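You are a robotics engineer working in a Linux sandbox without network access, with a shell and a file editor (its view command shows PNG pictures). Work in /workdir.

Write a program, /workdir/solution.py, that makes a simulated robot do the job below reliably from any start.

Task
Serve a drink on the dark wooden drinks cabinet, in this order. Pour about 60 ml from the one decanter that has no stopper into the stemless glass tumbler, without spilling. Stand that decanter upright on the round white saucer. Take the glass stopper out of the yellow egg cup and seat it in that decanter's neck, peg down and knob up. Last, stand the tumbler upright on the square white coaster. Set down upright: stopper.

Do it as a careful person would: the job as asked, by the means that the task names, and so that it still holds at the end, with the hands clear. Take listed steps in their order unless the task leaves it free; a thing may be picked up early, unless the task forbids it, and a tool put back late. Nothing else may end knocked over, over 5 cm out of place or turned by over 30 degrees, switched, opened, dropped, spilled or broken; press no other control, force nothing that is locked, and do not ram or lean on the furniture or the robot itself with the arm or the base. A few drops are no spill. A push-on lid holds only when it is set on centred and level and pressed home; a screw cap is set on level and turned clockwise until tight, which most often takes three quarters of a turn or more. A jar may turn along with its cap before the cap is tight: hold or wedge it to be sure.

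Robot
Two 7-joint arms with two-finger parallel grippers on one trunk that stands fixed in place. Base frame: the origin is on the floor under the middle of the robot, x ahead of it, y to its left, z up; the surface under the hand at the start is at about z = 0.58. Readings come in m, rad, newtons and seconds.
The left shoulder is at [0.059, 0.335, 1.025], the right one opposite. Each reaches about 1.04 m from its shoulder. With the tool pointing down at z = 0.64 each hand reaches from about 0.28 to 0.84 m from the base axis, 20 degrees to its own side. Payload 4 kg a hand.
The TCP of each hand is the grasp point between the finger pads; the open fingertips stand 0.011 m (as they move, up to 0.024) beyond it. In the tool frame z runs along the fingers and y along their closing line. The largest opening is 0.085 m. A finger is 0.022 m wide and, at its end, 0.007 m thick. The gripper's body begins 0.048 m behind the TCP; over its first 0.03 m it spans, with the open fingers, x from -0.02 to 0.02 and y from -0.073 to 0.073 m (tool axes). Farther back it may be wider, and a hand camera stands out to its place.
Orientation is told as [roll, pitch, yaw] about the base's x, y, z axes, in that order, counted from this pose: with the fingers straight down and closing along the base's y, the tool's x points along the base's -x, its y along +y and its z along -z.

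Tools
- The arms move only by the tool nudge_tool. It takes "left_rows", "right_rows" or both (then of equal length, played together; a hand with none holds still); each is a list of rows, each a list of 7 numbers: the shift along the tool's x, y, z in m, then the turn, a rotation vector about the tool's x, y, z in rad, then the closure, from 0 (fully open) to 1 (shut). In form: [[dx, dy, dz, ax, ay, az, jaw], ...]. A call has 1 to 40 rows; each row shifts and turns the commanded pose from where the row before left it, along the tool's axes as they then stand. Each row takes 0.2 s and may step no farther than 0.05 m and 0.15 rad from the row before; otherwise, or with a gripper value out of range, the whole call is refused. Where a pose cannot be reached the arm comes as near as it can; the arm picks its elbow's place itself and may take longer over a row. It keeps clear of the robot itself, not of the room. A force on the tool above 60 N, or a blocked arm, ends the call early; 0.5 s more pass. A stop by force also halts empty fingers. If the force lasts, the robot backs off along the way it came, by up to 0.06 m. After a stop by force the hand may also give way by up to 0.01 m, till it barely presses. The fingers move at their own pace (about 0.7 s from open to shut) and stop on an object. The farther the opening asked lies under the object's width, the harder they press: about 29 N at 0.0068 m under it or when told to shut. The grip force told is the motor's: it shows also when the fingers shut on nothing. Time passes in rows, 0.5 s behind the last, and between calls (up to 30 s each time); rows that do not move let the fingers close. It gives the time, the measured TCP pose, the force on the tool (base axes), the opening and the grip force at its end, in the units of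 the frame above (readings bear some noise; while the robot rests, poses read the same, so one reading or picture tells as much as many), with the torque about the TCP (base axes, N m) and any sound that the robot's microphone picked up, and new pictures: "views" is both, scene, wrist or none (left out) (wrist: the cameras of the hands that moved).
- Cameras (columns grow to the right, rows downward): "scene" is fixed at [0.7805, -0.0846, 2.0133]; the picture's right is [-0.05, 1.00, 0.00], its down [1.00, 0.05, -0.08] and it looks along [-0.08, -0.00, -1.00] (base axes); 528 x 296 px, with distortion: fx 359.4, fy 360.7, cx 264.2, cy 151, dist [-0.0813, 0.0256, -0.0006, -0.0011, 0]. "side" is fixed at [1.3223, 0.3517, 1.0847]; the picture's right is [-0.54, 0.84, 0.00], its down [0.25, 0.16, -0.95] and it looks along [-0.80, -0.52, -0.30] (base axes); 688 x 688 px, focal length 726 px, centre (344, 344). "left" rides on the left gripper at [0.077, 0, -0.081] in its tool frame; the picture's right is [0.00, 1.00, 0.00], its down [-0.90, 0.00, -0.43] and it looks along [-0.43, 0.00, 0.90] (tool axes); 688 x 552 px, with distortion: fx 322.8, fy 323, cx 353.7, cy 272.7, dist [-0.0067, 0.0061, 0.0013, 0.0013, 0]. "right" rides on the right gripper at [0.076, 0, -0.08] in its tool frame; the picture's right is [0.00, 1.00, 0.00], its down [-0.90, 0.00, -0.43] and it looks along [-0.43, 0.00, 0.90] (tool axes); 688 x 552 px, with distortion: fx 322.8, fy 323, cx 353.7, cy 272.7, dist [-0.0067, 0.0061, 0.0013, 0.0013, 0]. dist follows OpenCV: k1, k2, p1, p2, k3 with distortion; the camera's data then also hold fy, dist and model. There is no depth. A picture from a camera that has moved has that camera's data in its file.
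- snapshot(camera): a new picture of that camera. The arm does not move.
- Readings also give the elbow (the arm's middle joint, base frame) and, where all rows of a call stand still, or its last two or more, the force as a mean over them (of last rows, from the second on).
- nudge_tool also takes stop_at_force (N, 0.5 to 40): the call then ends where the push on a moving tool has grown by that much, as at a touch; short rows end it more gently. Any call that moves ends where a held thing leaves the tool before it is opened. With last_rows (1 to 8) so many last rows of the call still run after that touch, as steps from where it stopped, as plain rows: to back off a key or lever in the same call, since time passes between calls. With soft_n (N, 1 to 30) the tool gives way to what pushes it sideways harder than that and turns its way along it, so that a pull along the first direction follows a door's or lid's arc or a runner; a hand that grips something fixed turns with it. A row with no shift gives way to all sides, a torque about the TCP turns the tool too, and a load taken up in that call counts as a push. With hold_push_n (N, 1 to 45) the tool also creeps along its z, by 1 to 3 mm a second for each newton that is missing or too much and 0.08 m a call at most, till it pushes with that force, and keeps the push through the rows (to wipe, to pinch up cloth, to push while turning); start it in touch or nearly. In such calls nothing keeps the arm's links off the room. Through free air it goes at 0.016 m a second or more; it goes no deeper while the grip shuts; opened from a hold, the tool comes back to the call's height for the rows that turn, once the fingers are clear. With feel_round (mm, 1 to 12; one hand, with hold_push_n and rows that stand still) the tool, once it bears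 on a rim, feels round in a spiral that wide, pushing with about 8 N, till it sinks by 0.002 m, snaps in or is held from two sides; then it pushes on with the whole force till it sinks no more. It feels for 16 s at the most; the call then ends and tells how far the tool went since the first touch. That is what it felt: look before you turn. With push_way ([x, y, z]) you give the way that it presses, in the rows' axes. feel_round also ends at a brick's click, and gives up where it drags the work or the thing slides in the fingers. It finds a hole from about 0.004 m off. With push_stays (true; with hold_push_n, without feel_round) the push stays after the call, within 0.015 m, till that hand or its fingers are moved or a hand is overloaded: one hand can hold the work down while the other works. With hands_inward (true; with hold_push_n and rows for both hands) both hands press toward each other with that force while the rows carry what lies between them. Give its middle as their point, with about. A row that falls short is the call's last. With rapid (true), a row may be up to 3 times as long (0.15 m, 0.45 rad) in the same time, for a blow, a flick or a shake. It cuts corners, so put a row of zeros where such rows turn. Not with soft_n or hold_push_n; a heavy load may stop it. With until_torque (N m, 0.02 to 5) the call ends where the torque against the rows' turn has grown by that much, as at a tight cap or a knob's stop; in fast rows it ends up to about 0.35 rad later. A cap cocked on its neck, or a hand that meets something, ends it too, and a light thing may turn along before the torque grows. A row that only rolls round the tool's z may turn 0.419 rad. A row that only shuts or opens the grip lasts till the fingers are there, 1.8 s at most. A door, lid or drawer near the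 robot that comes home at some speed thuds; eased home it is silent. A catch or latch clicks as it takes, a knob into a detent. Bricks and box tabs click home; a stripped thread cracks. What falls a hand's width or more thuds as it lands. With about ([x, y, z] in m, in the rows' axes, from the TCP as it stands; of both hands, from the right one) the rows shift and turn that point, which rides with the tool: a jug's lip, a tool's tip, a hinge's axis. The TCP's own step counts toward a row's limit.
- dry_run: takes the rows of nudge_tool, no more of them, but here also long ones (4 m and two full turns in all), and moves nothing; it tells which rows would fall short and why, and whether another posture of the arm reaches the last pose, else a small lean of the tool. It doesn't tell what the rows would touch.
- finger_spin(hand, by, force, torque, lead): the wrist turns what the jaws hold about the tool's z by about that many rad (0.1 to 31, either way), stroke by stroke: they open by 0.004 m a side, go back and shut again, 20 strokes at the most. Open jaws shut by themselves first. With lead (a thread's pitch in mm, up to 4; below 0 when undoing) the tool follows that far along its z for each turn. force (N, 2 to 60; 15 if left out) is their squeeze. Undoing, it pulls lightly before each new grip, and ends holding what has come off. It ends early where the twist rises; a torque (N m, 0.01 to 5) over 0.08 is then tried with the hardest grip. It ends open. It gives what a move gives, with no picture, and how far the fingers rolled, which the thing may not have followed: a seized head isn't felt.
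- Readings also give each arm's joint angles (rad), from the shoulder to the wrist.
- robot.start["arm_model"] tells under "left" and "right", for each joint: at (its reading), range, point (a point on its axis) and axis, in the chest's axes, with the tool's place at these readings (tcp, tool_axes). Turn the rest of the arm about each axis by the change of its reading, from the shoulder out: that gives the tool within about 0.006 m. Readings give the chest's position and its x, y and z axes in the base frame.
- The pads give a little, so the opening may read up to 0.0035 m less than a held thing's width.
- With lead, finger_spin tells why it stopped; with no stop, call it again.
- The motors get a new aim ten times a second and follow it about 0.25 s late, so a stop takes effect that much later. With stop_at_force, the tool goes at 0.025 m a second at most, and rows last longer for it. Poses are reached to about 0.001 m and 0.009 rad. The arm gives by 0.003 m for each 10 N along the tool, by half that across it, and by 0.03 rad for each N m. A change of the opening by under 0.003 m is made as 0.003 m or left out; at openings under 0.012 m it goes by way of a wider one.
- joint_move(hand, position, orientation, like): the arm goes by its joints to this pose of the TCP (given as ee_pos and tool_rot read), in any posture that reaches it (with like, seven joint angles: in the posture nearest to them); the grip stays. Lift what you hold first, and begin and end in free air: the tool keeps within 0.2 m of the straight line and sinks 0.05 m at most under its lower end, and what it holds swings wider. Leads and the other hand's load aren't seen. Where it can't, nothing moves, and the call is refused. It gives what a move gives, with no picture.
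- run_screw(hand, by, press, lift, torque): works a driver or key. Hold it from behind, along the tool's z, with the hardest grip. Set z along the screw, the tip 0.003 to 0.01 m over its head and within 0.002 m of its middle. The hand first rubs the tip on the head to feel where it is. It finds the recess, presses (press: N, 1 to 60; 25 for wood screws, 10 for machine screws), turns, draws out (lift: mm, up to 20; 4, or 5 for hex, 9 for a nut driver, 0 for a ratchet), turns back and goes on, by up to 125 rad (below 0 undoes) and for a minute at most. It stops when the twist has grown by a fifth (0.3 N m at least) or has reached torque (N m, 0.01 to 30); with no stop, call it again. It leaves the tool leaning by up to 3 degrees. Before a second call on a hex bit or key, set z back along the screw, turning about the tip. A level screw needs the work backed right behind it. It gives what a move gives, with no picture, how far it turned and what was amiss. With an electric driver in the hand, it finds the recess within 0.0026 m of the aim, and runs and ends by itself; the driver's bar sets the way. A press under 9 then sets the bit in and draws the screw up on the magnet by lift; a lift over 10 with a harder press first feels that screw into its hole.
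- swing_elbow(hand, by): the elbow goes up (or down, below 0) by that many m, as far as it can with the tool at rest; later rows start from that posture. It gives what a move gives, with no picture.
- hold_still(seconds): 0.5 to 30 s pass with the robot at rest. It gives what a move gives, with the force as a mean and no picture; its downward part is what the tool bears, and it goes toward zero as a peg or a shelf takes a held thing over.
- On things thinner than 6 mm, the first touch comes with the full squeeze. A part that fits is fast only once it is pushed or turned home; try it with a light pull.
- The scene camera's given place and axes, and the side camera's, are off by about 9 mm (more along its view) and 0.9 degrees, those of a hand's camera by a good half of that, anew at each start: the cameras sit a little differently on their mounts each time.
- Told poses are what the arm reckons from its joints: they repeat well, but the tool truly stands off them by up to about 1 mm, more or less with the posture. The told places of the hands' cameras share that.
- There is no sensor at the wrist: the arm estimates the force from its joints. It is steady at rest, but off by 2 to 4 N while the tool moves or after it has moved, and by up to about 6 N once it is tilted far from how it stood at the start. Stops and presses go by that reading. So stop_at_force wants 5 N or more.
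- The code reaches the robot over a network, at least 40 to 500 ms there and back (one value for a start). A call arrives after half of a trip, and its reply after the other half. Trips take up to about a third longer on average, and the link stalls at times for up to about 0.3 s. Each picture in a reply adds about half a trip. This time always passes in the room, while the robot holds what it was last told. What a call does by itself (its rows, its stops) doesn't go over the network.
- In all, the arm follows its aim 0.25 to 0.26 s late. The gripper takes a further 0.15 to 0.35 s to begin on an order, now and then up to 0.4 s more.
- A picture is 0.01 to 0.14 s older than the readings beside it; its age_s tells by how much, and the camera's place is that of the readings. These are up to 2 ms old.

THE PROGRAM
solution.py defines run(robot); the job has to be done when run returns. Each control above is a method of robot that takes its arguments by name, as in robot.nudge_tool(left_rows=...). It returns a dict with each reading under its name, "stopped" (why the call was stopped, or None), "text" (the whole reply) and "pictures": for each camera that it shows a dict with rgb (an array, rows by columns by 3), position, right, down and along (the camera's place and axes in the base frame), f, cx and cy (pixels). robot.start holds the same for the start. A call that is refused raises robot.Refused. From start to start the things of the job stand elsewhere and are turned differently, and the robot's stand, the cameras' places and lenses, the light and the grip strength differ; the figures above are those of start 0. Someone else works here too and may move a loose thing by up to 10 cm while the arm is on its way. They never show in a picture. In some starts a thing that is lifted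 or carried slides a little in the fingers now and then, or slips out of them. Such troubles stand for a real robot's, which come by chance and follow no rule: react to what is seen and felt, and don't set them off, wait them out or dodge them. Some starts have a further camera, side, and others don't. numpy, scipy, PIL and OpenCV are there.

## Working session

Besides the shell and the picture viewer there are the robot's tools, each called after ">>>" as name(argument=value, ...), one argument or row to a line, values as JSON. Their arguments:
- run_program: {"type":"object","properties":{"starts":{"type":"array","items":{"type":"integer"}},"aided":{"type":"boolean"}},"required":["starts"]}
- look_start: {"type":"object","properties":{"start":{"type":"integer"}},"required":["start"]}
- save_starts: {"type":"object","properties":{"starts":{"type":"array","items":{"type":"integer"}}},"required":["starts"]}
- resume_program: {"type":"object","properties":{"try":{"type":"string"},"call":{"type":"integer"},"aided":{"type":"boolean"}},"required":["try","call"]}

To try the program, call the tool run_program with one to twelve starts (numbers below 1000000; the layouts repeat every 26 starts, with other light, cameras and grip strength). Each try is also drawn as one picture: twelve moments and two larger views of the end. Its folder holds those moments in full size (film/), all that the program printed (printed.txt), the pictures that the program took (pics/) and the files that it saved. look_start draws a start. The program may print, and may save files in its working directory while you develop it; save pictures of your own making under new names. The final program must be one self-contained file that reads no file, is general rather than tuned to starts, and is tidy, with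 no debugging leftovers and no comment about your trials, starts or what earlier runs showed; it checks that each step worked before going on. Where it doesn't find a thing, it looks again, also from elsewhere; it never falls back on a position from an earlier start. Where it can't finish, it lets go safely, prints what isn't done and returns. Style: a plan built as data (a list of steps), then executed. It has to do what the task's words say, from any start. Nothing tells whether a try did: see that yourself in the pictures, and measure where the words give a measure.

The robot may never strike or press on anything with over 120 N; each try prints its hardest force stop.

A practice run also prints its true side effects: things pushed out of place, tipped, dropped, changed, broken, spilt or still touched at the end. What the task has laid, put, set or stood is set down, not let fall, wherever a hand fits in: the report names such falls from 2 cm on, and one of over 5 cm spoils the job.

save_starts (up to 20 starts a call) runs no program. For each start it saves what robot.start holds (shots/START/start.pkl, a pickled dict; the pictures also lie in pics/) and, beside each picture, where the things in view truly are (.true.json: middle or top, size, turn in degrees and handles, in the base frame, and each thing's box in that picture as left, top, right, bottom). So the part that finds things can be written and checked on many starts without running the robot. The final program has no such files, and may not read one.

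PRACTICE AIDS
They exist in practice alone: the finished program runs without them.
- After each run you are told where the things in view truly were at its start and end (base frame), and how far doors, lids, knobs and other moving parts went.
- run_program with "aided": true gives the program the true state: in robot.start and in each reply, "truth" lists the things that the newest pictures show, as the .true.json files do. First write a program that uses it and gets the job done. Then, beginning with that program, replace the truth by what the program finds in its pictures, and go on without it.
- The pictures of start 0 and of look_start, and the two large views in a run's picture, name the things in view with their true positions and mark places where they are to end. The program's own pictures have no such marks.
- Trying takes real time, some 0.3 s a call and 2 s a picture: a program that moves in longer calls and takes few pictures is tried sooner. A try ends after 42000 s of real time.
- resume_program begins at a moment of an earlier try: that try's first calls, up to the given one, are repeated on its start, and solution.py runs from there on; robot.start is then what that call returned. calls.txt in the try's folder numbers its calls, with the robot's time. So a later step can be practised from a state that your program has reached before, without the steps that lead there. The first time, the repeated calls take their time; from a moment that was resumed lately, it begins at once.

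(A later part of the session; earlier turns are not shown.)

```bash
cd /workdir && cat src/a_head.py src/b_view.py src/c_things.py
```

```text
"""Serve a drink on the drinks cabinet.

The program finds the cabinet in the scene picture, surveys its top with the hand cameras and
finds each thing by the outline that its shape must have there. Every motion is tried out on a
model of the arms (reach, joint ranges, shoulder torque, clearance) before it is made. One hand
pours while the other one watches the level in the tumbler. The job itself is the list PLAN.

Lengths are in metres, in the base frame. Headings, dips, tilts and swivels are in degrees.
"""
import warnings
from collections import namedtuple
from contextlib import suppress
from copy import copy
from dataclasses import dataclass, replace
from functools import partial
from itertools import product

import cv2
import numpy as np
from scipy.optimize import least_squares
from scipy.sparse.csgraph import dijkstra
from scipy.spatial.transform import Rotation

HANDS = ("left", "right")
UP = np.array([0.0, 0.0, 1.0])
TOP = 0.58                          # height of the cabinet's top
CABINET = np.array([0.20, 0.48])    # half its depth and half its length
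OPENING = 0.085                     # of a gripper


class Trouble(Exception):
    """A step cannot go on as planned."""


class Refusal(Trouble):
    """The robot would not make a call."""


# ------------------------------------------------------------------------------------ geometry

TOOL_DOWN = np.diag([-1.0, 1.0, -1.0])


def unit(v):
    return v / np.linalg.norm(v, axis=-1, keepdims=True)


def dot(a, b):
    return np.sum(a * b, axis=-1)


def apart(a, b):
    """Distance between two places, seen from above."""
    return float(np.hypot(a[0] - b[0], a[1] - b[1]))


def at_height(place, z):
    return np.array([place[0], place[1], z])


def level(heading):
    return np.array([np.cos(np.radians(heading)), np.sin(np.radians(heading)), 0.0])


def bearing(v):
    return float(np.degrees(np.arctan2(v[1], v[0])))


def turn(vector):
    return cv2.Rodrigues(np.asarray(vector, float))[0]


def turn_between(a, b):
    """Rotation vector, in the axes of a, that takes a to b."""
    return Rotation.from_matrix(np.swapaxes(a, -1, -2) @ b).as_rotvec()


def swing_onto(a, b):
    """The least turn that takes the direction a onto b."""
    normal = np.cross(a, b)
    sine = np.linalg.norm(normal, axis=-1, keepdims=True)
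    return Rotation.from_rotvec(normal / (sine + 1e-12) * np.arctan2(sine, dot(a, b)[..., None])).as_matrix()


def facing(heading, dip):
    """Tool axes with the fingers along the heading, dipped, closing level, the camera on top."""
    h, d = np.radians(heading), np.radians(dip)
    ch, sh, cd, sd = np.cos(h), np.sin(h), np.cos(d), np.sin(d)
    return np.array([[ch * sd, sh, ch * cd], [sh * sd, -ch, sh * cd], [cd, 0.0, -sd]])


def axes_of(angles):
    return Rotation.from_euler("xyz", angles).as_matrix() @ TOOL_DOWN


def angles_of(axes):
    with warnings.catch_warnings():
        warnings.simplefilter("ignore")
        return Rotation.from_matrix(axes @ TOOL_DOWN).as_euler("xyz")


def ring(radius, z, count):
    a = np.linspace(0, 2 * np.pi, count, endpoint=False)
    return np.column_stack([radius * np.cos(a), radius * np.sin(a), np.full(count, z)])




# ------------------------------------------------------------------------------------ pictures

CLEAR_EDGE = 4000


class View:
    """A picture without its distortion, with its camera, and the edges in it."""

    def __init__(self, picture, mounts, hiders=()):
        self.camera, self.mounts = picture["camera"], mounts
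        self.told = np.array(picture["position"]), np.array([picture[k] for k in ("right", "down", "along")])
        self.focal = np.array([picture["f"], picture.get("fy", picture["f"])], np.float32)
        self.centre = np.array([picture["cx"], picture["cy"]], np.float32) - 0.5
        lens = np.array([[self.focal[0], 0, self.centre[0]], [0, self.focal[1], self.centre[1]], [0, 0, 1]])
        rgb = np.ascontiguousarray(picture["rgb"])
        maps = cv2.initUndistortRectifyMap(lens, np.array(picture.get("dist", np.zeros(5))), None, lens,
                                           rgb.shape[1::-1], cv2.CV_32FC1)
        self.rgb = cv2.remap(rgb, *maps, cv2.INTER_CUBIC, borderMode=cv2.BORDER_REPLICATE)
        self.hiders, self.fields = hiders, {}
        self.mask()

    def frame(self, mount=None):
        """Place and axes (as rows) of the camera, put right by what is known of its mount."""
        mount = self.mounts[self.camera] if mount is None else mount
        position, axes = self.told
        return position + mount[3:] @ axes, turn(mount[:3]) @ axes

    @property
    def eye(self):
        return self.frame()[0]

    def project(self, points, mount=None):
        position, axes = self.frame(mount)
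        local = (points - position) @ axes.T
        return local[..., :2] / np.maximum(local[..., 2:], 1e-3) * self.focal + self.centre, local[..., 2]

    @staticmethod
    def sample(image, pixels):
        flat = np.ascontiguousarray(pixels, np.float32).reshape(-1, pixels.shape[-2], 2)
        parts = [cv2.remap(image, part, None, cv2.INTER_LINEAR) for part in np.array_split(flat, 1 + len(flat) // 30000)]
        return np.concatenate(parts).reshape(pixels.shape[:-1] + image.shape[2:])

    def at(self, image, points):
        """What an image of this view shows at points, and whether they are in sight."""
        pixels, depth = self.project(points)
        return self.sample(image, pixels), (depth > 0.02) & (depth < self.sample(self.depth, pixels))

    def mask(self):
        """Work out up to which depth nothing hides each pixel; the hiders are convex bodies, given by points."""
        self.depth = np.pad(np.full(np.subtract(self.rgb.shape[:2], 8), 9.0, np.float32), 4)
        for pixels, depth in sorted(map(self.project, self.hiders), key=lambda body: -body[1].mean()):
            if (depth > 0.01).sum() > 2:
                hull = cv2.convexHull(pixels[depth > 0.01].clip(-9000, 9000).astype(np.int32))
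                cv2.fillConvexPoly(self.depth[4:-4, 4:-4], hull - 4, max(float(depth.mean()), 0.0))

    def hidden_by(self, hiders):
        """This view with other hiders."""
        view = copy(self)
        view.hiders = hiders
        view.mask()
        return view

    def share(self, colour):
        """How much each pixel is of this colour; a clear difference is about 1."""
        rgb = self.rgb.astype(np.float32)
        red, green, blue = np.moveaxis(rgb, 2, 0)
        bright = np.percentile(rgb[::4, ::4].min(axis=2), 92)
        if colour == "white":
            return np.log(np.maximum(rgb.min(axis=2), 0.25 * bright) + 25) / 0.9
        if colour in ("light", "dark"):
            return np.log(rgb.mean(axis=2) + 15) / (2.3 if colour == "light" else -2.3)
        if colour == "yellow":
            return (((np.minimum(red, 1.1 * green) - blue) / (red + 25) - 0.25) / 0.4).clip(0, 1)
        return np.interp(green / bright, (0.08, 0.2, 0.34, 0.48), (0, 1, 1, 0)).astype(np.float32)

    def field(self, colour, blur):
        """For a colour: the way in which it fades. For none: the edges' direction, as a doubled angle.

        Either is about CLEAR_EDGE long on a clear edge. Only the last few are kept, to spare memory.
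        """
        if (colour, blur) not in self.fields:
            image = self.share(colour)[..., None] if colour else np.sqrt(self.rgb.astype(np.float32) + 12)
            if colour or not blur:
                spread = max(blur, 0.8)
                smooth = cv2.GaussianBlur(image, (0, 0), spread)
                gx, gy = (cv2.Sobel(smooth, cv2.CV_32F, a, 1 - a, scale=1 / 8) for a in (1, 0))
            if colour:
                field = -2.5 * CLEAR_EDGE * np.hypot(spread, 1) * np.dstack([gx, gy])
            elif blur:
                field = cv2.GaussianBlur(self.field(None, 0), (0, 0), blur)
            else:
                strength = (gx * gx + gy * gy).mean(axis=2)
                floor = 4 * np.percentile(strength[::3, ::3], 40) + 0.002
                field = np.dstack([(gx * gx - gy * gy).mean(axis=2), 2 * (gx * gy).mean(axis=2)])
                field *= CLEAR_EDGE / np.sqrt((strength + 0.3) * (strength + floor))[..., None]
            if len(self.fields) > 5:
                del self.fields[next(iter(self.fields))]
            self.fields[colour, blur] = np.rint(field).astype(np.int16)
        return self.fields[colour, blur]

    def across(self, points, normals, colour, blur):
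        """How well edges run through points across these normals, and whether they are in sight."""
        field, seen = self.at(self.field(colour, blur), points)
        field = field / np.float32(CLEAR_EDGE)
        x, y = np.moveaxis(normals @ self.frame()[1][:2].T, -1, 0)
        square = x * x + y * y + 1e-12
        if colour:
            return (field[..., 0] * x + field[..., 1] * y) / np.sqrt(square), seen
        return (field[..., 0] * (x * x - y * y) + field[..., 1] * 2 * x * y) / square, seen


class Round:
    """The outline of a round thing: walls of (height, radius); rings and a ball of (height, radius, degrees in view)."""

    def __init__(self, walls=(), rings=(), ball=None, colour=None, step=0.006):
        self.colour, self.ball = colour, ball
        self.walls = np.array([(z0 + t * (z1 - z0), r0 + t * (r1 - r0), (r1 - r0) / (z1 - z0))
                               for wall in walls for (z0, r0), (z1, r1) in zip(wall, wall[1:])
                               for t in self.shares(np.hypot(z1 - z0, r1 - r0) / step)] * 2).reshape(-1, 3)
        self.rings = np.array([(z, r, np.radians(arc) * (t - 0.5)) for z, r, arc in rings
                               for t in self.shares(np.radians(arc) * r / step)]).reshape(-1, 3)
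        self.around = np.radians(ball[2]) * (self.shares(np.radians(ball[2]) * ball[1] / step) - 0.5) if ball else None

    @staticmethod
    def shares(count):
        count = max(1, round(count))
        return (np.arange(count) + 0.5) / count

    def __call__(self, foot, up, eye):
        """For each pose: points on the outline, the outward normals there, and which of the points exist."""
        rise = dot(eye - foot, up)[:, None]
        front = eye - foot - rise * up
        far = np.linalg.norm(front, axis=1, keepdims=True) + 1e-9
        frame = np.stack([front / far, np.cross(up, front / far), up + 0 * front], axis=1)
        z, r, slope = self.walls.T
        cos = (r - slope * (z - rise)) / far
        exists = np.abs(cos) < 0.97
        sin = np.sqrt(1 - cos.clip(-1, 1) ** 2) * np.repeat([1, -1], len(z) // 2)
        parts = [((r * cos, r * sin, z), (cos, sin, -slope))]
        z, r, angle = self.rings.T
        cos, sin = np.cos(angle), np.sin(angle)
        parts.append(((r * cos, r * sin, z), ((rise - z) * cos, (rise - z) * sin, r - far * cos)))
        if self.ball:
            (z, r, _), dip = self.ball, np.arctan2(rise - self.ball[0], far)
            normal = -np.sin(dip) * np.cos(self.around), np.sin(self.around), np.cos(dip) * np.cos(self.around)
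            parts.append(((r * normal[0], r * normal[1], z + r * normal[2]), normal))
        points, normals = (np.concatenate([np.stack(np.broadcast_arrays(*part[i], far)[:3], axis=2) for part in parts], axis=1)
                           for i in (0, 1))
        exists = np.pad(exists, ((0, 0), (0, points.shape[1] - exists.shape[1])), constant_values=True)
        return foot[:, None] + points @ frame, normals @ frame, exists


class Slab:
    """The outline of a level slab with four corners. Its pose is the middle of its underside, and its heading."""

    def __init__(self, half, height, colour=None, step=0.008):
        self.colour, self.height = colour, height
        self.edge = np.array([(half[k % 2], half[1 - k % 2] * (1.9 * t - 0.95), 90 * k)
                              for k in range(4) for t in Round.shares(2 * half[1 - k % 2] / step)])

    def __call__(self, foot, ahead, eye):
        out, along, side = self.edge.T
        angle = np.arctan2(ahead[..., 1:2], ahead[..., :1]) + np.radians(side) + 0 * foot[:, :1]
        outward = np.stack([np.cos(angle), np.sin(angle), 0 * angle], axis=2)
        tangent = np.cross(UP, outward)
        points = foot[:, None] + out[:, None] * outward + along[:, None] * tangent
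        points[..., 2] += np.where(dot(eye - points, outward) > 0, 0.15, 1) * self.height
        return points, np.cross(tangent, eye - points), np.ones(angle.shape, bool)


def match(outline, foot, axis, views, coarse=0.0):
    """How well an outline shows at each of these poses, give or take so much; and how much of it is in sight."""
    total, count = 0.0, 0.0
    for view in views:
        points, normals, exists = outline(foot, axis, view.eye)
        spread = 0.5 * coarse * view.focal[0] / np.linalg.norm(points[len(points) // 2].mean(axis=0) - view.eye)
        fit, seen = view.across(points, normals, outline.colour, 2 ** round(np.log2(spread)) if spread > 0.7 else 0)
        total, count = total + np.mean(fit * (seen & exists), axis=1), count + np.mean(seen & exists, axis=1)
    return total / (count + 0.3), count


def search(score, start, steps, reach, finest=0.0003, rivals=1):
    """The best values on a grid about a start, refined. score takes values and a length for how coarse they are.

    steps are the grid's (the first is a length), and reach tells how many of them it goes each way.
    """
    steps, results = np.array(steps, float), []
    grid = start + steps * np.array(list(product(*(range(-n, n + 1) for n in np.broadcast_to(reach, len(steps))))))
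    scores = np.concatenate([score(part, steps[0]) for part in np.array_split(grid, 1 + len(grid) // 1000)])
    near = np.array(list(product(*[(-2, -1, 0, 1, 2) if len(steps) < 3 else (-1, 0, 1)] * len(steps))))
    for _ in range(rivals):
        best, step = grid[np.argmax(scores)], steps
        scores[(np.abs(grid - best) < 2.5 * steps).all(axis=1)] = -np.inf
        while step[0] > finest:
            step = step * 0.6
            fits = score(best + near * step, step[0])
            best = best + near[np.argmax(fits)] * step
        results.append((float(fits.max()), best))
    return max(results, key=lambda result: result[0])


# ------------------------------------------------------------------------------------ the things

# profile: (height, radius) from the foot up. bulk: (radius, top) of cylinders that enclose it.
# clear: how well its outline matches at least where it is in plain sight.
Shape = namedtuple("Shape", "name profile bulk outline clear")
# How a thing is taken: the height of the grasp over its foot, how far the TCP stays short of its
# axis, the dips of the fingers, their opening before and on it, and the weight to reckon with.
Grasp = namedtuple("Grasp", "height short dips opening width weight")
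# What a thing is made to bear, and how high that stands with its foot over the bearer's foot.
Seat = namedtuple("Seat", "rider height")
KNOB = (0.05, 0.0185)               # height and radius of a stopper's knob
PEG = 0.025                         # length of its peg
SAUCER_PIVOT = 0.055                # height over its foot about which the decanter rocks in the saucer's hollow
BOWL = ((0.012, 0.0333), (0.092, 0.0372))       # height and radius of the tumbler's inside, at its floor and rim


def decanter_shape(height, stoppered):
    body = [(z * (height - 0.05) / 0.151, r) for z, r in (
        (0, 0.052), (0.082, 0.052), (0.105, 0.044), (0.125, 0.033), (0.151, 0.0155))]
    profile = (*body, (height - 0.014, 0.0155), (height, 0.0215))
    outline = Round([((0.008, 0.052), *profile[1:])], [(0.002, 0.048, 150), (height - 0.001, 0.021, 360)],
                    ball=(height - PEG + KNOB[0], KNOB[1], 280) if stoppered else None)
    bulk = ((0.053, 0.10), (0.04, 0.135), (0.025, height + 0.045) if stoppered else (0.022, height))
    return Shape("stoppered decanter" if stoppered else "decanter", profile, bulk, outline, 0.2)


DECANTER = decanter_shape(0.201, stoppered=False)
# Its neck shows as edges, as a flare that is dark at both sides, and as a dark band under the front of the lip.
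NECK = (Round([((0.151, 0.016), (0.187, 0.016), (0.199, 0.022))], [(0.1985, 0.0215, 360)], step=0.004),
        Round([((0.188, 0.0165), (0.198, 0.0215))], colour="dark", step=0.002),
        Round(rings=[(0.199, 0.021, 130)], colour="light", step=0.003))
TUMBLER = Shape("tumbler", ((0, 0.0355), (0.092, 0.04)), ((0.04, 0.092),),
                Round([((0.002, 0.0355), (0.092, 0.04))], [(0.001, 0.0355, 160), (0.092, 0.039, 360)]), 0.22)
STOPPER = Shape("stopper", ((0, 0.011), (PEG, 0.011), (PEG, 0.024), (0.03, 0.024), KNOB, (0.069, 0.005)),
                ((0.024, 0.032), (0.018, 0.069)), Round(rings=[(0.027, 0.024, 260)], ball=(*KNOB, 360), step=0.004), 0.25)
EGG_CUP = Shape("egg cup", ((0, 0.022), (0.062, 0.025)), ((0.025, 0.062),),
                Round([((0.003, 0.0205), (0.017, 0.01), (0.032, 0.021), (0.045, 0.0245), (0.06, 0.025))],
                      [(0.003, 0.0205, 170), (0.045, 0.0235, 100)], colour="yellow", step=0.004), 0.15)
SAUCER = Shape("saucer", ((0, 0.035), (0.017, 0.066)), ((0.066, 0.017),),
               Round(rings=[(0.0135, 0.0664, 360)], colour="white", step=0.008), 0.3)
COASTER = Shape("coaster", ((0, 0.045), (0.008, 0.045)), ((0.06, 0.008),), Slab((0.0443, 0.0443), 0.0075, "white"), 0.3)
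GLASS = Shape("stemmed glass", ((0, 0.026), (0.11, 0.026)), ((0.027, 0.11),),
              Round([((0.065, 0.021), (0.11, 0.025))], [(0.002, 0.026, 360), (0.11, 0.025, 360)]), 0.22)

GRASPS = {"decanter": Grasp(0.173, 0.0, (0, 7), 0.075, 0.032, 12.6),
          "stopper": Grasp(0.051, 0.006, (30, 50, 70, 88), 0.065, 0.039, 1.0),
          "tumbler": Grasp(0.069, 0.003, (12, 25, 40), OPENING, 0.077, 3.0)}
# In the hand a stopper also shows its peg.
BARE_STOPPER = Round([((0.001, 0.0112), (0.02, 0.0112))], [(0.002, 0.011, 180), (PEG, 0.0232, 200), (0.029, 0.0235, 300)],
                     ball=(0.0495, 0.019, 360), step=0.003)
SEATS = {"saucer": Seat("decanter", 0.008), "coaster": Seat("tumbler", 0.008),
         "egg cup": Seat("stopper", 0.037), "decanter": Seat("stopper", 0.176)}


@dataclass(eq=False)
class Thing:
    shape: Shape
    foot: np.ndarray

    @property
    def name(self):
        return self.shape.name

    @property
    def height(self):
        return self.shape.profile[-1][0]

    @property
    def radius(self):
        return self.shape.bulk[0][0]

    @property
    def seat(self):
        return self.foot + SEATS[self.name].height * UP

    def slices(self):
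        """Convex bodies that make it up, as points about its foot."""
        rings = [ring(radius, z, 12) for z, radius in self.shape.profile]
        return [np.vstack(pair) for pair in zip(rings, rings[1:])]


class Room:
    """What does not move, as blocks in the cabinet's frame: u toward the wall, v to the left."""

    def __init__(self, middle, heading):
        self.middle, self.heading = at_height(middle, 0.0), heading
        self.axes = np.array([level(heading), level(heading + 90), UP])
        self.blocks = [self.block(*b) for b in (
            ((0, 0), 0, CABINET, 0.0, TOP),                     # the cabinet
            ((0.708, 0), 0, (0.5, 3.0), 0.0, 3.0),              # the wall
            ((0.665, 0), 0, (0.5, 3.0), 0.98, 3.0),             # the picture on it
            ((-0.883, 0.711), 26.6, (0.45, 0.45), 0.0, 0.90))]  # the armchair
        self.blocks.append((np.array([0.035, 0, 0.38]), np.eye(3), np.array([0.14, 0.485, 0.38])))  # the robot's beam
        self.posts = [(-0.05, 0.0, 0.06, 2.0), (0.059, 0.335, 0.06, 1.0), (0.059, -0.335, 0.06, 1.0)]

    def block(self, middle, heading, half, bottom, top):
        heading += self.heading
        return (self.place(*middle, (top + bottom) / 2), np.array([level(heading), level(heading + 90), UP]),
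                np.array([*half, (top - bottom) / 2]))

    def place(self, u, v, z=TOP):
        return self.middle + np.array([u, v, z]) @ self.axes

    def inside(self, places):
        """How far places lie inside the edges of the cabinet's top."""
        return (CABINET - np.abs((places - self.middle) @ self.axes[:2].T)).min(axis=-1)

    def spots(self, step, margin):
        us, vs = (np.linspace(margin - h, h - margin, round(2 * (h - margin) / step) + 1) for h in CABINET)
        return np.array([self.place(u, v) for u in us for v in vs])

    def distance(self, points, things, cabinet=True):
        """Distance from points to the nearest piece of the room or of these things."""
        points = points.astype(np.float32)
        x, y, z = np.moveaxis(points, -1, 0).copy()
        nearest = np.full(x.shape, np.inf, np.float32)
        for middle, axes, half in self.blocks[0 if cabinet else 1:]:
            sides = [np.abs(float(a) * x + float(b) * y + float(c) * z - float(middle @ (a, b, c))) - float(h)
                     for (a, b, c), h in zip(axes, half)]
            nearest = np.minimum(nearest, outside(*sides))
        for cx, cy, radius, top in self.posts + [(*t.foot[:2], r, t.foot[2] + h) for t in things for r, h in t.shape.bulk]:
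            across = np.sqrt((x - float(cx)) ** 2 + (y - float(cy)) ** 2)
            nearest = np.minimum(nearest, outside(across - radius, z - float(top)))
        return nearest


def outside(*sides):
    """Signed distance to a body, from the signed distances to its faces."""
    deepest = sides[0]
    for side in sides[1:]:
        deepest = np.maximum(deepest, side)
    return np.sqrt(sum(np.maximum(side, 0) ** 2 for side in sides)) + np.minimum(deepest, 0)
```

```bash
cd /workdir && cat src/d_arm.py src/e_plan.py
```

```text
# ------------------------------------------------------------------------------------ the arms

# Balls that cover the hand: x, y, z in the tool frame, the radius, and how far y follows the jaw.
HAND_BALLS = np.array(
    [(0, 0, z, 0.047, 0) for z in (-0.26, -0.215, -0.17, -0.125)]
    + [(0, 0, -0.085, 0.038, 0), (0.086, 0, -0.098, 0.027, 0), (-0.046, 0, -0.103, 0.026, 0)]
    + [(x, side * y, z, r, side * follows) for side in (-1, 1) for x, y, z, r, follows in (
        (0.055, 0.026, -0.158, 0.027, 0), (0, 0.040, -0.066, 0.024, 0.25), (0, 0.014, -0.036, 0.016, 0.9),
        (0, 0.003, -0.012, 0.012, 1), (0, 0.003, 0.008, 0.012, 1))])
# Balls that cover the links: from which joint to which, how far along, and the radius.
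LINK_BALLS = [(1, 3, t, 0.055) for t in (0.4, 0.6, 0.8)] + [(1, 3, 1.0, 0.066)] + [
    (3, 5, t, 0.05) for t in (0.25, 0.5, 0.75)] + [(3, 5, 1.0, 0.056)]
# Masses of the links and the hand (kg), placed the same way; 7 stands for the TCP.
LINK_MASSES = [(1, 3, 0.51, 2.33), (3, 5, 0.50, 1.61), (5, 7, 0.45, 2.18)]
SHOULDER_TORQUE = 34.8              # N m that the shoulder lifts with, reckoned by these masses


class Arm:
    """Kinematics of one arm, for many postures at a time (the first axis of every array)."""

    def __init__(self, model, chest):
        self.rest = np.array(model["at"])
        self.low, self.high = np.array(model["range"]).T
        self.points = np.vstack([model["point"], model["tcp"]]) + chest
        self.axes = unit(np.array(model["axis"]))
        self.tool = np.array(model["tool_axes"]).T
        self.skews = [np.cross(np.eye(3), axis) for axis in self.axes]
        points, axes, tool = self.forward(np.zeros((1, 7)))
        self.upright_tool = tool[0]
        self.senses = np.sign(axes[0].sum(axis=1))
        self.shoulder = at_height(points[0, 0], points[0, 1, 2])
        self.lengths = np.diff(points[0, 1::2, 2])

    def forward(self, q):
        """Joint points with the TCP last, joint axes, and the tool's axes."""
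        axes_now = np.tile(np.eye(3), (len(q), 1, 1))
        points, axes = [np.tile(self.points[0], (len(q), 1))], []
        for i, skew in enumerate(self.skews):
            a = (q[:, i] - self.rest[i])[:, None, None]
            axes.append(axes_now @ self.axes[i])
            axes_now = axes_now @ (np.eye(3) + np.sin(a) * skew + (1 - np.cos(a)) * (skew @ skew))
            points.append(points[-1] + axes_now @ (self.points[i + 1] - self.points[i]))
        return np.stack(points, 1), np.stack(axes, 1), axes_now @ self.tool

    def pose(self, q):
        points, _, tool = self.forward(np.array([q]))
        return points[0, 7], tool[0]

    def elbow_circle(self, wrist):
        """The way to the wrist, and up and left across it."""
        along = unit(wrist - self.shoulder)
        up = unit(UP - along * along[:, 2:])
        return along, up, np.cross(up, along)

    def swivel(self, q):
        """How far the elbow stands round from its highest place, to the left above zero."""
        points = self.forward(q)[0]
        _, up, left = self.elbow_circle(points[:, 5])
        elbow = points[:, 3] - self.shoulder
        return np.degrees(np.arctan2(dot(elbow, left), dot(elbow, up)))

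    def approach(self, q, position, axes, rounds=2):
        """The least joint motion to a pose, as the robot makes it; also what is left of the way."""
        for _ in range(rounds):
            points, joints, tool = self.forward(q)
            error = np.hstack([position - points[:, 7], 0.5 * np.cross(tool, axes, axis=1).sum(axis=2)])
            moves = np.concatenate([np.cross(joints, points[:, 7:] - points[:, :7]), joints], axis=2)
            square = np.swapaxes(moves, 1, 2) @ moves + 1e-5 * np.eye(6)
            q = q + (moves @ np.linalg.solve(square, error[:, :, None]))[:, :, 0]
        return q, np.abs(error).max(axis=1)

    def posture(self, position, axes, swivel, flipped):
        """Joint angles for poses, swivels and either turn of the wrist, and whether they reach."""
        upper, fore, hand = self.lengths
        wrist = position - hand * axes[:, :, 2]
        span = np.linalg.norm(wrist - self.shoulder, axis=1, keepdims=True)
        along, up, left = self.elbow_circle(wrist)
        ahead = np.clip((span ** 2 + upper ** 2 - fore ** 2) / (2 * span), -upper, upper - 1e-4)
        s = np.radians(swivel)[:, None]
        elbow = ahead * along + np.sqrt(upper ** 2 - ahead ** 2) * (np.cos(s) * up + np.sin(s) * left)
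        frame, angles = np.tile(np.eye(3), (len(position), 1, 1)), []
        for link in (elbow, wrist - self.shoulder - elbow, axes[:, :, 2]):
            x, y, z = (unit(link)[:, None] @ frame)[:, 0].T
            pair = np.column_stack([np.arctan2(y, x), np.arctan2(np.hypot(x, y), z)])
            if len(angles) == 4:
                flip = (np.cos(pair[:, 0]) < 0) != flipped
                pair[flip] = pair[flip] * [1, -1] - np.sign(pair[flip]) * [np.pi, 0]
            frame = frame @ Rotation.from_euler("ZY", pair).as_matrix()
            angles += list(pair.T)
        rest = np.swapaxes(frame, 1, 2) @ axes @ self.upright_tool.T
        q = np.column_stack(angles + [np.arctan2(rest[:, 1, 0], rest[:, 0, 0])]) * self.senses
        q, error = self.approach(q, position, axes, rounds=4)
        return q, (error < 0.002) & (span[:, 0] < upper + fore)

    def range_left(self, q):
        """Radians to the nearest end of a joint's range; a straight elbow counts as one."""
        return np.minimum(np.minimum(q - self.low, self.high - q).min(axis=1), q[:, 3] - 0.2)

    @staticmethod
    def balls(points, tool, opening):
        """Middles and radii of the balls that cover arm and hand."""
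        links = np.stack([points[:, a] + t * (points[:, b] - points[:, a]) for a, b, t, _ in LINK_BALLS], 1)
        hand = HAND_BALLS[:, :3] + np.outer(HAND_BALLS[:, 4], [0, opening / 2, 0])
        middles = np.concatenate([links, points[:, 7:] + hand @ np.swapaxes(tool, 1, 2)], axis=1)
        return middles, np.concatenate([[ball[3] for ball in LINK_BALLS], HAND_BALLS[:, 3]])

    @staticmethod
    def shoulder_torque(points, joints, weight, weight_at):
        moment = weight * (weight_at - points[:, 1])
        for a, b, t, mass in LINK_MASSES:
            moment = moment + 9.81 * mass * (points[:, a] + t * (points[:, b] - points[:, a]) - points[:, 1])
        return np.abs(dot(np.cross(moment, UP), joints[:, 1]))




# ------------------------------------------------------------------------------------ planning

Leg = namedtuple("Leg", "name position axes q")
LIP_RADIUS = 0.0215
SAG = 0.15                          # share of its tilt by which a decanter may hang back in the grip
# The lip's height over the tumbler's rim at each tilt of the hand.
POUR_PATH = ((0, 0.245), (30, 0.235), (55, 0.165), (75, 0.058), (86, 0.029), (94, 0.026), (114, 0.026))
EASE, CARRY_HEIGHTS = 0.015, (0.035, 0.13)
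LEVERS = np.array([0.8, 0.8, 0.5, 0.55, 0.3, 0.3, 0.12])      # about how far a radian of each joint moves the hand
TRAVEL_PRICE = 0.3
CAMERA_AT, CAMERA_LEAN = np.array([0.0765, 0.0, -0.081]), 0.444
CLOSE_LOOK = dict(dips=(15, 27, 39), distances=(0.24, 0.31, 0.4, 0.52))
LEVEL_LOOK = dict(dips=(18, 24, 30), distances=(0.28, 0.34, 0.42))


def camera_place(position, axes):
    return position + axes @ CAMERA_AT


def yawed(axes, degrees):
    return Rotation.from_euler("z", np.radians(degrees)[:, None]).as_matrix() @ axes


def apply(axes, vectors):
    return (axes @ vectors[..., None])[..., 0]


def spans(points, others):
    return np.sqrt(np.abs(dot(points, points)[..., None] - 2 * points @ others.T + dot(others, others)))


def righted(axes, up):
    """The nearest tool axes at which what is held, with this axis in the tool frame, is upright."""
    return swing_onto(apply(axes, up), UP) @ axes


def pouring_pose(upright, foot, up, rim, side, tilt):
    """Tool poses that hold the lip over a tumbler's rim, rolled to one side from upright ones."""
    ahead = unit(upright[..., 2] * [1, 1, 0])
    mouth = np.cross(UP, ahead) * side
    lip = apply(upright, foot + DECANTER.profile[-1][0] * up) + LIP_RADIUS * mouth
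    roll = Rotation.from_rotvec(np.cross(UP, mouth) * np.radians(tilt)).as_matrix()
    over = rim + np.interp(tilt, *np.transpose(POUR_PATH)) * UP - 0.018 * mouth - 0.009 * ahead
    return over - apply(roll, lip), roll @ upright


@dataclass
class Ways:
    """Motions of one arm that are tried side by side; the first axis of each array counts them."""
    q: np.ndarray
    position: np.ndarray
    axes: np.ndarray
    foot: np.ndarray                # of the thing in the hand, in the tool frame
    up: np.ndarray                  # its axis, in the tool frame
    cost: np.ndarray
    choice: np.ndarray              # what the last stage chose
    legs: tuple = ()

    def __len__(self):
        return len(self.cost)

    def __getitem__(self, index):
        arrays = (self.q, self.position, self.axes, self.foot, self.up, self.cost, self.choice)
        legs = tuple(Leg(leg.name, *(a[index] for a in leg[1:])) for leg in self.legs)
        return Ways(*(a[index] for a in arrays), legs)

    def branch(self, *choices):
        """Each way once for each combination of the choices."""
        grid = np.array(list(product(*choices)), float).reshape(-1, len(choices))
        ways = self[np.repeat(np.arange(len(self)), len(grid))]
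        return replace(ways, choice=np.tile(grid, (len(self), 1)))

    def best(self, count):
        """The cheapest ways of each kind of grasp in turn, none of them much like another."""
        order = np.argsort(self.cost)
        kinds = np.column_stack([np.round(self.up * 20), np.round(self.q / 0.2)])[order]
        firsts = np.sort(np.unique(kinds, axis=0, return_index=True)[1])
        grasps = kinds[firsts, :3] @ (1, 50, 2500)
        alike = grasps[:, None] == np.unique(grasps)
        return self[order[firsts[np.argsort(np.cumsum(alike, axis=0)[alike], kind="stable")[:count]]]]

    def leg(self, name):
        return next(leg for leg in self.legs if leg.name == name)


@dataclass
class Planner:
    """Tries motions of one arm among the things and the other arm, and prices what gets through."""
    arm: Arm
    room: Room
    things: list
    other_arm: tuple                # middles and radii of balls
    limit: float                    # of the strain
    opening: float
    held: Thing = None

    def holding(self, thing):
        return replace(self, things=[t for t in self.things if t is not thing], opening=GRASPS[thing.name].width, held=thing)

    def load_points(self, ways, position, axes):
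        """Points on the held thing, and where its weight acts."""
        up = apply(axes, ways.up)
        hanging = unit(up + SAG * (UP - up * up[:, 2:]))
        foot = position + apply(axes, ways.foot) + dot(ways.foot, ways.up)[:, None] * (hanging - up)
        across = unit(np.cross(hanging, axes[:, :, 1] + axes[:, :, 2]))
        frame = np.stack([across, np.cross(hanging, across), hanging], axis=1)
        heights, radii = np.transpose(self.held.shape.profile)
        rings = np.vstack([ring(np.interp(z, heights, radii), z, 9) for z in heights[-1] * np.array([0, 0.21, 0.42, 1])])
        return foot[:, None] + rings @ frame, foot + 0.25 * heights[-1] * hanging

    def strain(self, q, ways=None, near=()):
        """How close postures come to a collision, a joint's end and the torque limit: 1 is too close."""
        points, joints, tool = self.arm.forward(q)
        middles, radii = self.arm.balls(points, tool, self.opening)
        things = [t for t in self.things if t not in near]
        gap = (self.room.distance(middles, things) - radii).min(axis=1)
        torque = np.zeros(len(q))
        if self.held:
            load, middle = self.load_points(ways, points[:, 7], tool)
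            gap = np.minimum(gap, self.room.distance(load, things, cabinet=not near).min(axis=1))
            torque = self.arm.shoulder_torque(points, joints, GRASPS[self.held.name].weight, middle)
            middles, radii = np.concatenate([middles, load[:, ::4]], 1), np.concatenate([radii, np.full(9, 0.03)])
        for some in np.array_split(np.flatnonzero(gap > -0.01), 1 + len(q) * len(self.other_arm[1]) // 20000):
            between = spans(middles[some], self.other_arm[0]) - self.other_arm[1]
            gap[some] = np.minimum(gap[some], (between.min(axis=2) - radii).min(axis=1) - 0.03)
        return np.column_stack([(0.04 - gap) / 0.036, (0.5 - self.arm.range_left(q)) / 0.37,
                                (torque - SHOULDER_TORQUE + 4) / 4]).clip(0)

    def follow(self, ways, name, position, axes, near=(), borne=False):
        """The ways that get on to these poses in a straight line.

        Near are things that the hand comes close to by design; borne means that the cabinet bears the load.
        """
        if not len(ways):
            return ways
        spin, shift = turn_between(ways.axes, axes), position - ways.position
        steps = 1 + int(max(np.linalg.norm(shift, axis=1).max() / 0.04, np.linalg.norm(spin, axis=1).max() / 0.14))
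        limit = np.maximum(self.limit, self.strain(ways.q, ways, near) * [1, 1, 0] + 0.02)
        alive, q, worst = np.arange(len(ways)), ways.q.copy(), np.zeros((len(ways), 3))
        for t in np.arange(1, steps + 1) / steps:
            some = replace(ways, legs=())[alive]
            q[alive], error = self.arm.approach(q[alive], some.position + t * shift[alive],
                                                some.axes @ Rotation.from_rotvec(t * spin[alive]).as_matrix())
            worst[alive] = np.maximum(worst[alive], self.strain(q[alive], some, near) * [1, 1, not borne])
            alive = alive[(error < 0.012) & (worst[alive] <= limit[alive]).all(axis=1)]
            if not len(alive):
                break
        cost = ways.cost + np.sum(worst ** 2, axis=1) + 0.06 * np.abs(q - ways.q).sum(axis=1)
        return replace(ways, q=q, position=position, axes=axes, cost=cost,
                       legs=ways.legs + (Leg(name, position, axes, q),))[alive]

    def postures(self, name, position, axes, swivels, **fields):
        """Ways that begin at these poses, with the elbow at any of the swivels."""
        blank = np.zeros((len(position), 3))
        ways = Ways(**{"q": np.zeros((len(blank), 7)), "position": position, "axes": axes, "foot": blank,
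                       "up": blank, "cost": blank[:, 0], "choice": blank, **fields}).branch(swivels, (0, 1))
        q, reached = self.arm.posture(ways.position, ways.axes, ways.choice[:, 0], ways.choice[:, 1] > 0)
        cost = ways.cost + 0.3 * (ways.choice[:, 0] / 90) ** 2 + 0.03 * np.abs(q[:, 4]) + 0.03 * np.abs(q[:, 6])
        ways = replace(ways, q=q, cost=cost, legs=(Leg(name, ways.position, ways.axes, q),))[reached]
        ways = ways[self.arm.range_left(ways.q) > 0.13]
        strain = self.strain(ways.q)
        return replace(ways, cost=ways.cost + np.sum(strain ** 2, axis=1))[(strain <= self.limit).all(axis=1)]

    def grasp(self, thing, bearer=None):
        """Legs 'before' and 'grasp'."""
        grasp, outward = GRASPS[thing.name], bearing(thing.foot - self.arm.shoulder)
        axes = np.array([facing(outward + a, dip) for a in range(-60, 61, 6) for dip in grasp.dips])
        up = axes[:, 2]
        foot = [0, 0, grasp.short] - grasp.height * up
        before = thing.foot - apply(axes, foot) - 0.10 * axes[:, :, 2]
        empty = replace(self, opening=grasp.opening)
        ways = empty.postures("before", before, axes, range(-135, 136, 15), foot=foot, up=up)
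        return empty.follow(ways, "grasp", ways.position + 0.10 * ways.axes[:, :, 2], ways.axes, near=(thing, bearer))

    def lift(self, ways, bearer=None):
        """Legs 'draw' and 'lift'. A load too far out for the shoulder is drawn nearer just over the top."""
        heavy = GRASPS[self.held.name].weight > 10 and bearer is None
        ways = ways.branch((0, 0.03, 0.06, 0.09) if heavy else (0,), (-25, 0, 25) if heavy else (0,), CARRY_HEIGHTS)
        ways = ways[(ways.choice[:, 0] > 0) | (ways.choice[:, 1] == 0)]
        ways.cost = ways.cost + 12 * ways.choice[:, 0]
        ways = self.follow(ways, "draw", ways.position + EASE * UP, ways.axes, near=(bearer,), borne=True)
        inward = apply(yawed(np.eye(3), ways.choice[:, 1]), unit((self.arm.shoulder - ways.position) * [1, 1, 0]))
        ways = self.follow(ways, "draw", ways.position + ways.choice[:, :1] * inward, ways.axes, near=(bearer,), borne=True)
        return self.follow(ways, "lift", ways.position + (ways.choice[:, 2:] - EASE) * UP, ways.axes, near=(bearer,))

    def turned(self, ways, places, angles):
        """Upright tool axes that look past places by these angles, seen from the shoulder."""
        axes = righted(ways.axes, ways.up)
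        outward, ahead = places - self.arm.shoulder, -axes[:, :, 1]
        now = np.degrees(np.arctan2(ahead[:, 1], ahead[:, 0])) - 90
        return yawed(axes, np.degrees(np.arctan2(outward[..., 1], outward[..., 0])) + angles - now)

    def pour(self, ways, tumbler):
        """Legs 'rise', 'over', 'tilt' and 'pour'; the ways end upright over the tumbler again."""
        rim = tumbler.foot + tumbler.height * UP
        ways = ways.branch(range(-75, 76, 15), (-1, 1))
        upright = self.turned(ways, rim, ways.choice[:, 0])
        height = pouring_pose(upright, ways.foot, ways.up, rim, ways.choice[:, 1:], 0)[0][:, 2:]
        ways = self.follow(ways, "rise", ways.position * [1, 1, 0] + height * UP, ways.axes)
        for tilt, _ in POUR_PATH:
            if not len(ways):
                return ways
            upright = ways.leg("over").axes if tilt else self.turned(ways, rim, ways.choice[:, 0])
            position, axes = pouring_pose(upright, ways.foot, ways.up, rim, ways.choice[:, 1:], tilt)
            ways = self.follow(ways, "pour" if tilt > 80 else "tilt" if tilt else "over", position, axes,
                               near=(tumbler,) if tilt > 80 else ())
        over = ways.leg("over")
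        return replace(ways, q=over.q, position=over.position, axes=over.axes)

    def set_down(self, ways, feet, bearer=None, prices=0.0):
        """Legs 'carry', 'above', 'down' and 'away', to one of the places for the held thing's foot."""
        ways = ways.branch(range(len(feet)), range(-60, 61, 10 if len(feet) == 1 else 20), CARRY_HEIGHTS)
        ways.cost = ways.cost + np.broadcast_to(prices, len(feet))[ways.choice[:, 0].astype(int)] + 2 * ways.choice[:, 2]
        ways = ways[np.isfinite(ways.cost)]

        def goal(some, rise):
            places = feet[some.choice[:, 0].astype(int)]
            axes = self.turned(some, places, some.choice[:, 1])
            return places - apply(axes, some.foot) + rise * UP, axes

        if len(ways):
            height = np.maximum(goal(ways, ways.choice[:, 2:])[0][:, 2:], ways.position[:, 2:])
            ways = self.follow(ways, "carry", ways.position * [1, 1, 0] + height * UP, ways.axes)
        if len(ways):
            ways = self.follow(ways, "above", *goal(ways, ways.choice[:, 2:]))
        if len(ways):
            ways = self.follow(ways, "down", *goal(ways, 0.0), near=(bearer,))
        empty = replace(self, opening=GRASPS[self.held.name].opening, held=None)
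        return empty.follow(ways, "away", ways.position - 0.10 * ways.axes[:, :, 2], ways.axes, near=(bearer,))

    def swept(self, ways, *names):
        """Balls along these legs of the first of the ways."""
        corners = np.array([leg.q[0] for leg in ways.legs if leg.name in names])
        q = np.vstack([corners[:1]] + [np.linspace(a, b, 2 + int(np.abs(b - a).max() / 0.15))[1:]
                                       for a, b in zip(corners, corners[1:])])
        return self.body(q, ways[np.zeros(len(q), int)])

    def body(self, q, ways=None):
        """Balls that cover the arm and its load in all these postures."""
        points, _, tool = self.arm.forward(q)
        middles, radii = self.arm.balls(points, tool, self.opening)
        if self.held:
            load = self.load_points(ways, points[:, 7], tool)[0].reshape(len(q), 4, -1, 3)
            middles = np.concatenate([middles, load.mean(axis=2)], axis=1)
            radii = np.concatenate([radii, np.linalg.norm(load[0, :, 0] - load[0].mean(axis=1), axis=1)])
        balls = np.column_stack([middles.reshape(-1, 3), np.tile(radii, len(q))])
        balls = balls[np.unique(np.round(balls / [0.03, 0.03, 0.03, 0.01]), axis=0, return_index=True)[1]]
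        return balls[:, :3], balls[:, 3]

    def views(self, target, subjects, hiders=None, dips=(28, 40, 52), distances=(0.3, 0.38, 0.48, 0.6), rolls=(0, 90, -90, 180)):
        """Ways with one leg, 'view': the hand's camera looks at the target past whatever may hide it."""
        outward = bearing(target - self.arm.shoulder)
        cameras = [(facing(outward + a, dip), far) for a, dip, far in product(range(-120, 121, 15), dips, distances)]
        eyes = np.array([target - far * axes[:, 2] for axes, far in cameras])
        sight = eyes[:, None] + np.linspace(0.1, 0.9, 17)[:, None] * (target - eyes)[:, None]
        middles, radii = self.other_arm if hiders is None else hiders
        past = np.minimum(self.room.distance(sight, [t for t in self.things if t not in subjects], cabinet=False),
                          (spans(sight, middles) - radii).min(axis=2)).min(axis=1)
        poses = [(eye, axes @ turn([0, 0, roll]) @ turn([0, CAMERA_LEAN, 0]),
                  30 * max(0.04 - gap, 0) + 4 * (far - distances[0]) + 0.1 * abs(roll))
                 for (axes, far), eye, gap in zip(cameras, eyes, past) if gap > 0.01 for roll in np.radians(rolls)]
        eyes, axes, cost = (np.array([pose[i] for pose in poses]).reshape(-1, *size) for i, size in enumerate(((3,), (3, 3), ())))
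        return self.postures("view", eyes - axes @ CAMERA_AT, axes, range(-90, 91, 30), cost=cost)

    def transit(self, start, ways, trail, chance):
        """Postures with free straight lines between them, from start to the beginning of a way, and that way; if any.

        It goes directly, or else by the postures of a trail and by random ones.
        """
        ends = np.vstack([start, ways.legs[0].q])
        least = (ways.cost + TRAVEL_PRICE * spans(ends[1:] * LEVERS, ends[:1] * LEVERS)[:, 0]).min()
        for count in (0, 400, 1500):
            between = start + chance.uniform(0, 1, (count, 1)) * (ends[chance.integers(1, len(ends), count)] - start)
            between += chance.uniform(0.1, 1, (count, 1)) * chance.normal(size=(count, 7))
            known = np.vstack([ends, trail[(self.strain(trail) < 1.05).all(axis=1)]]) if count else ends
            nodes = np.vstack([known, between[(self.strain(between) < 0.5).all(axis=1)]])
            lengths = spans(nodes * LEVERS, nodes * LEVERS)
            linked = lengths <= np.sort(lengths, axis=1)[:, min(6, len(nodes) - 1), None]
            linked[0], linked[np.arange(len(nodes)), 1 + lengths[:, 1:len(ends)].argmin(axis=1)] = True, True
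            linked[len(ends):len(known), :len(known)] = True
            a, b = np.nonzero(np.triu(linked | linked.T, 1))
            strain = self.strain(nodes)
            limit, worst = np.maximum(0.75, np.maximum(strain[a], strain[b]) + 0.02), np.zeros(len(a))
            for t in sorted(np.arange(1, 64) / 64, key=lambda t: t.as_integer_ratio()[1]):
                due = np.flatnonzero((worst < np.inf) & (lengths[a, b] > 0.015 * t.as_integer_ratio()[1]))
                strain = self.strain(nodes[a[due]] + t * (nodes[b[due]] - nodes[a[due]]))
                worst[due] = np.where((strain <= limit[due]).all(axis=1), np.maximum(worst[due], strain[:, 0]), np.inf)
            graph = np.full(lengths.shape, np.inf)
            graph[a, b] = TRAVEL_PRICE * lengths[a, b] + 0.3 * worst ** 2 + 0.05
            costs, before = dijkstra(graph, directed=False, indices=0, return_predecessors=True)
            costs = costs[1:len(ends)] + ways.cost
            if costs.min() < (np.inf if count else least + 0.6):
                route = [1 + np.argmin(costs)]
                while route[0]:
                    route.insert(0, before[route[0]])
                return nodes[route], ways[[route[-1] - 1]]
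        return None, None
```

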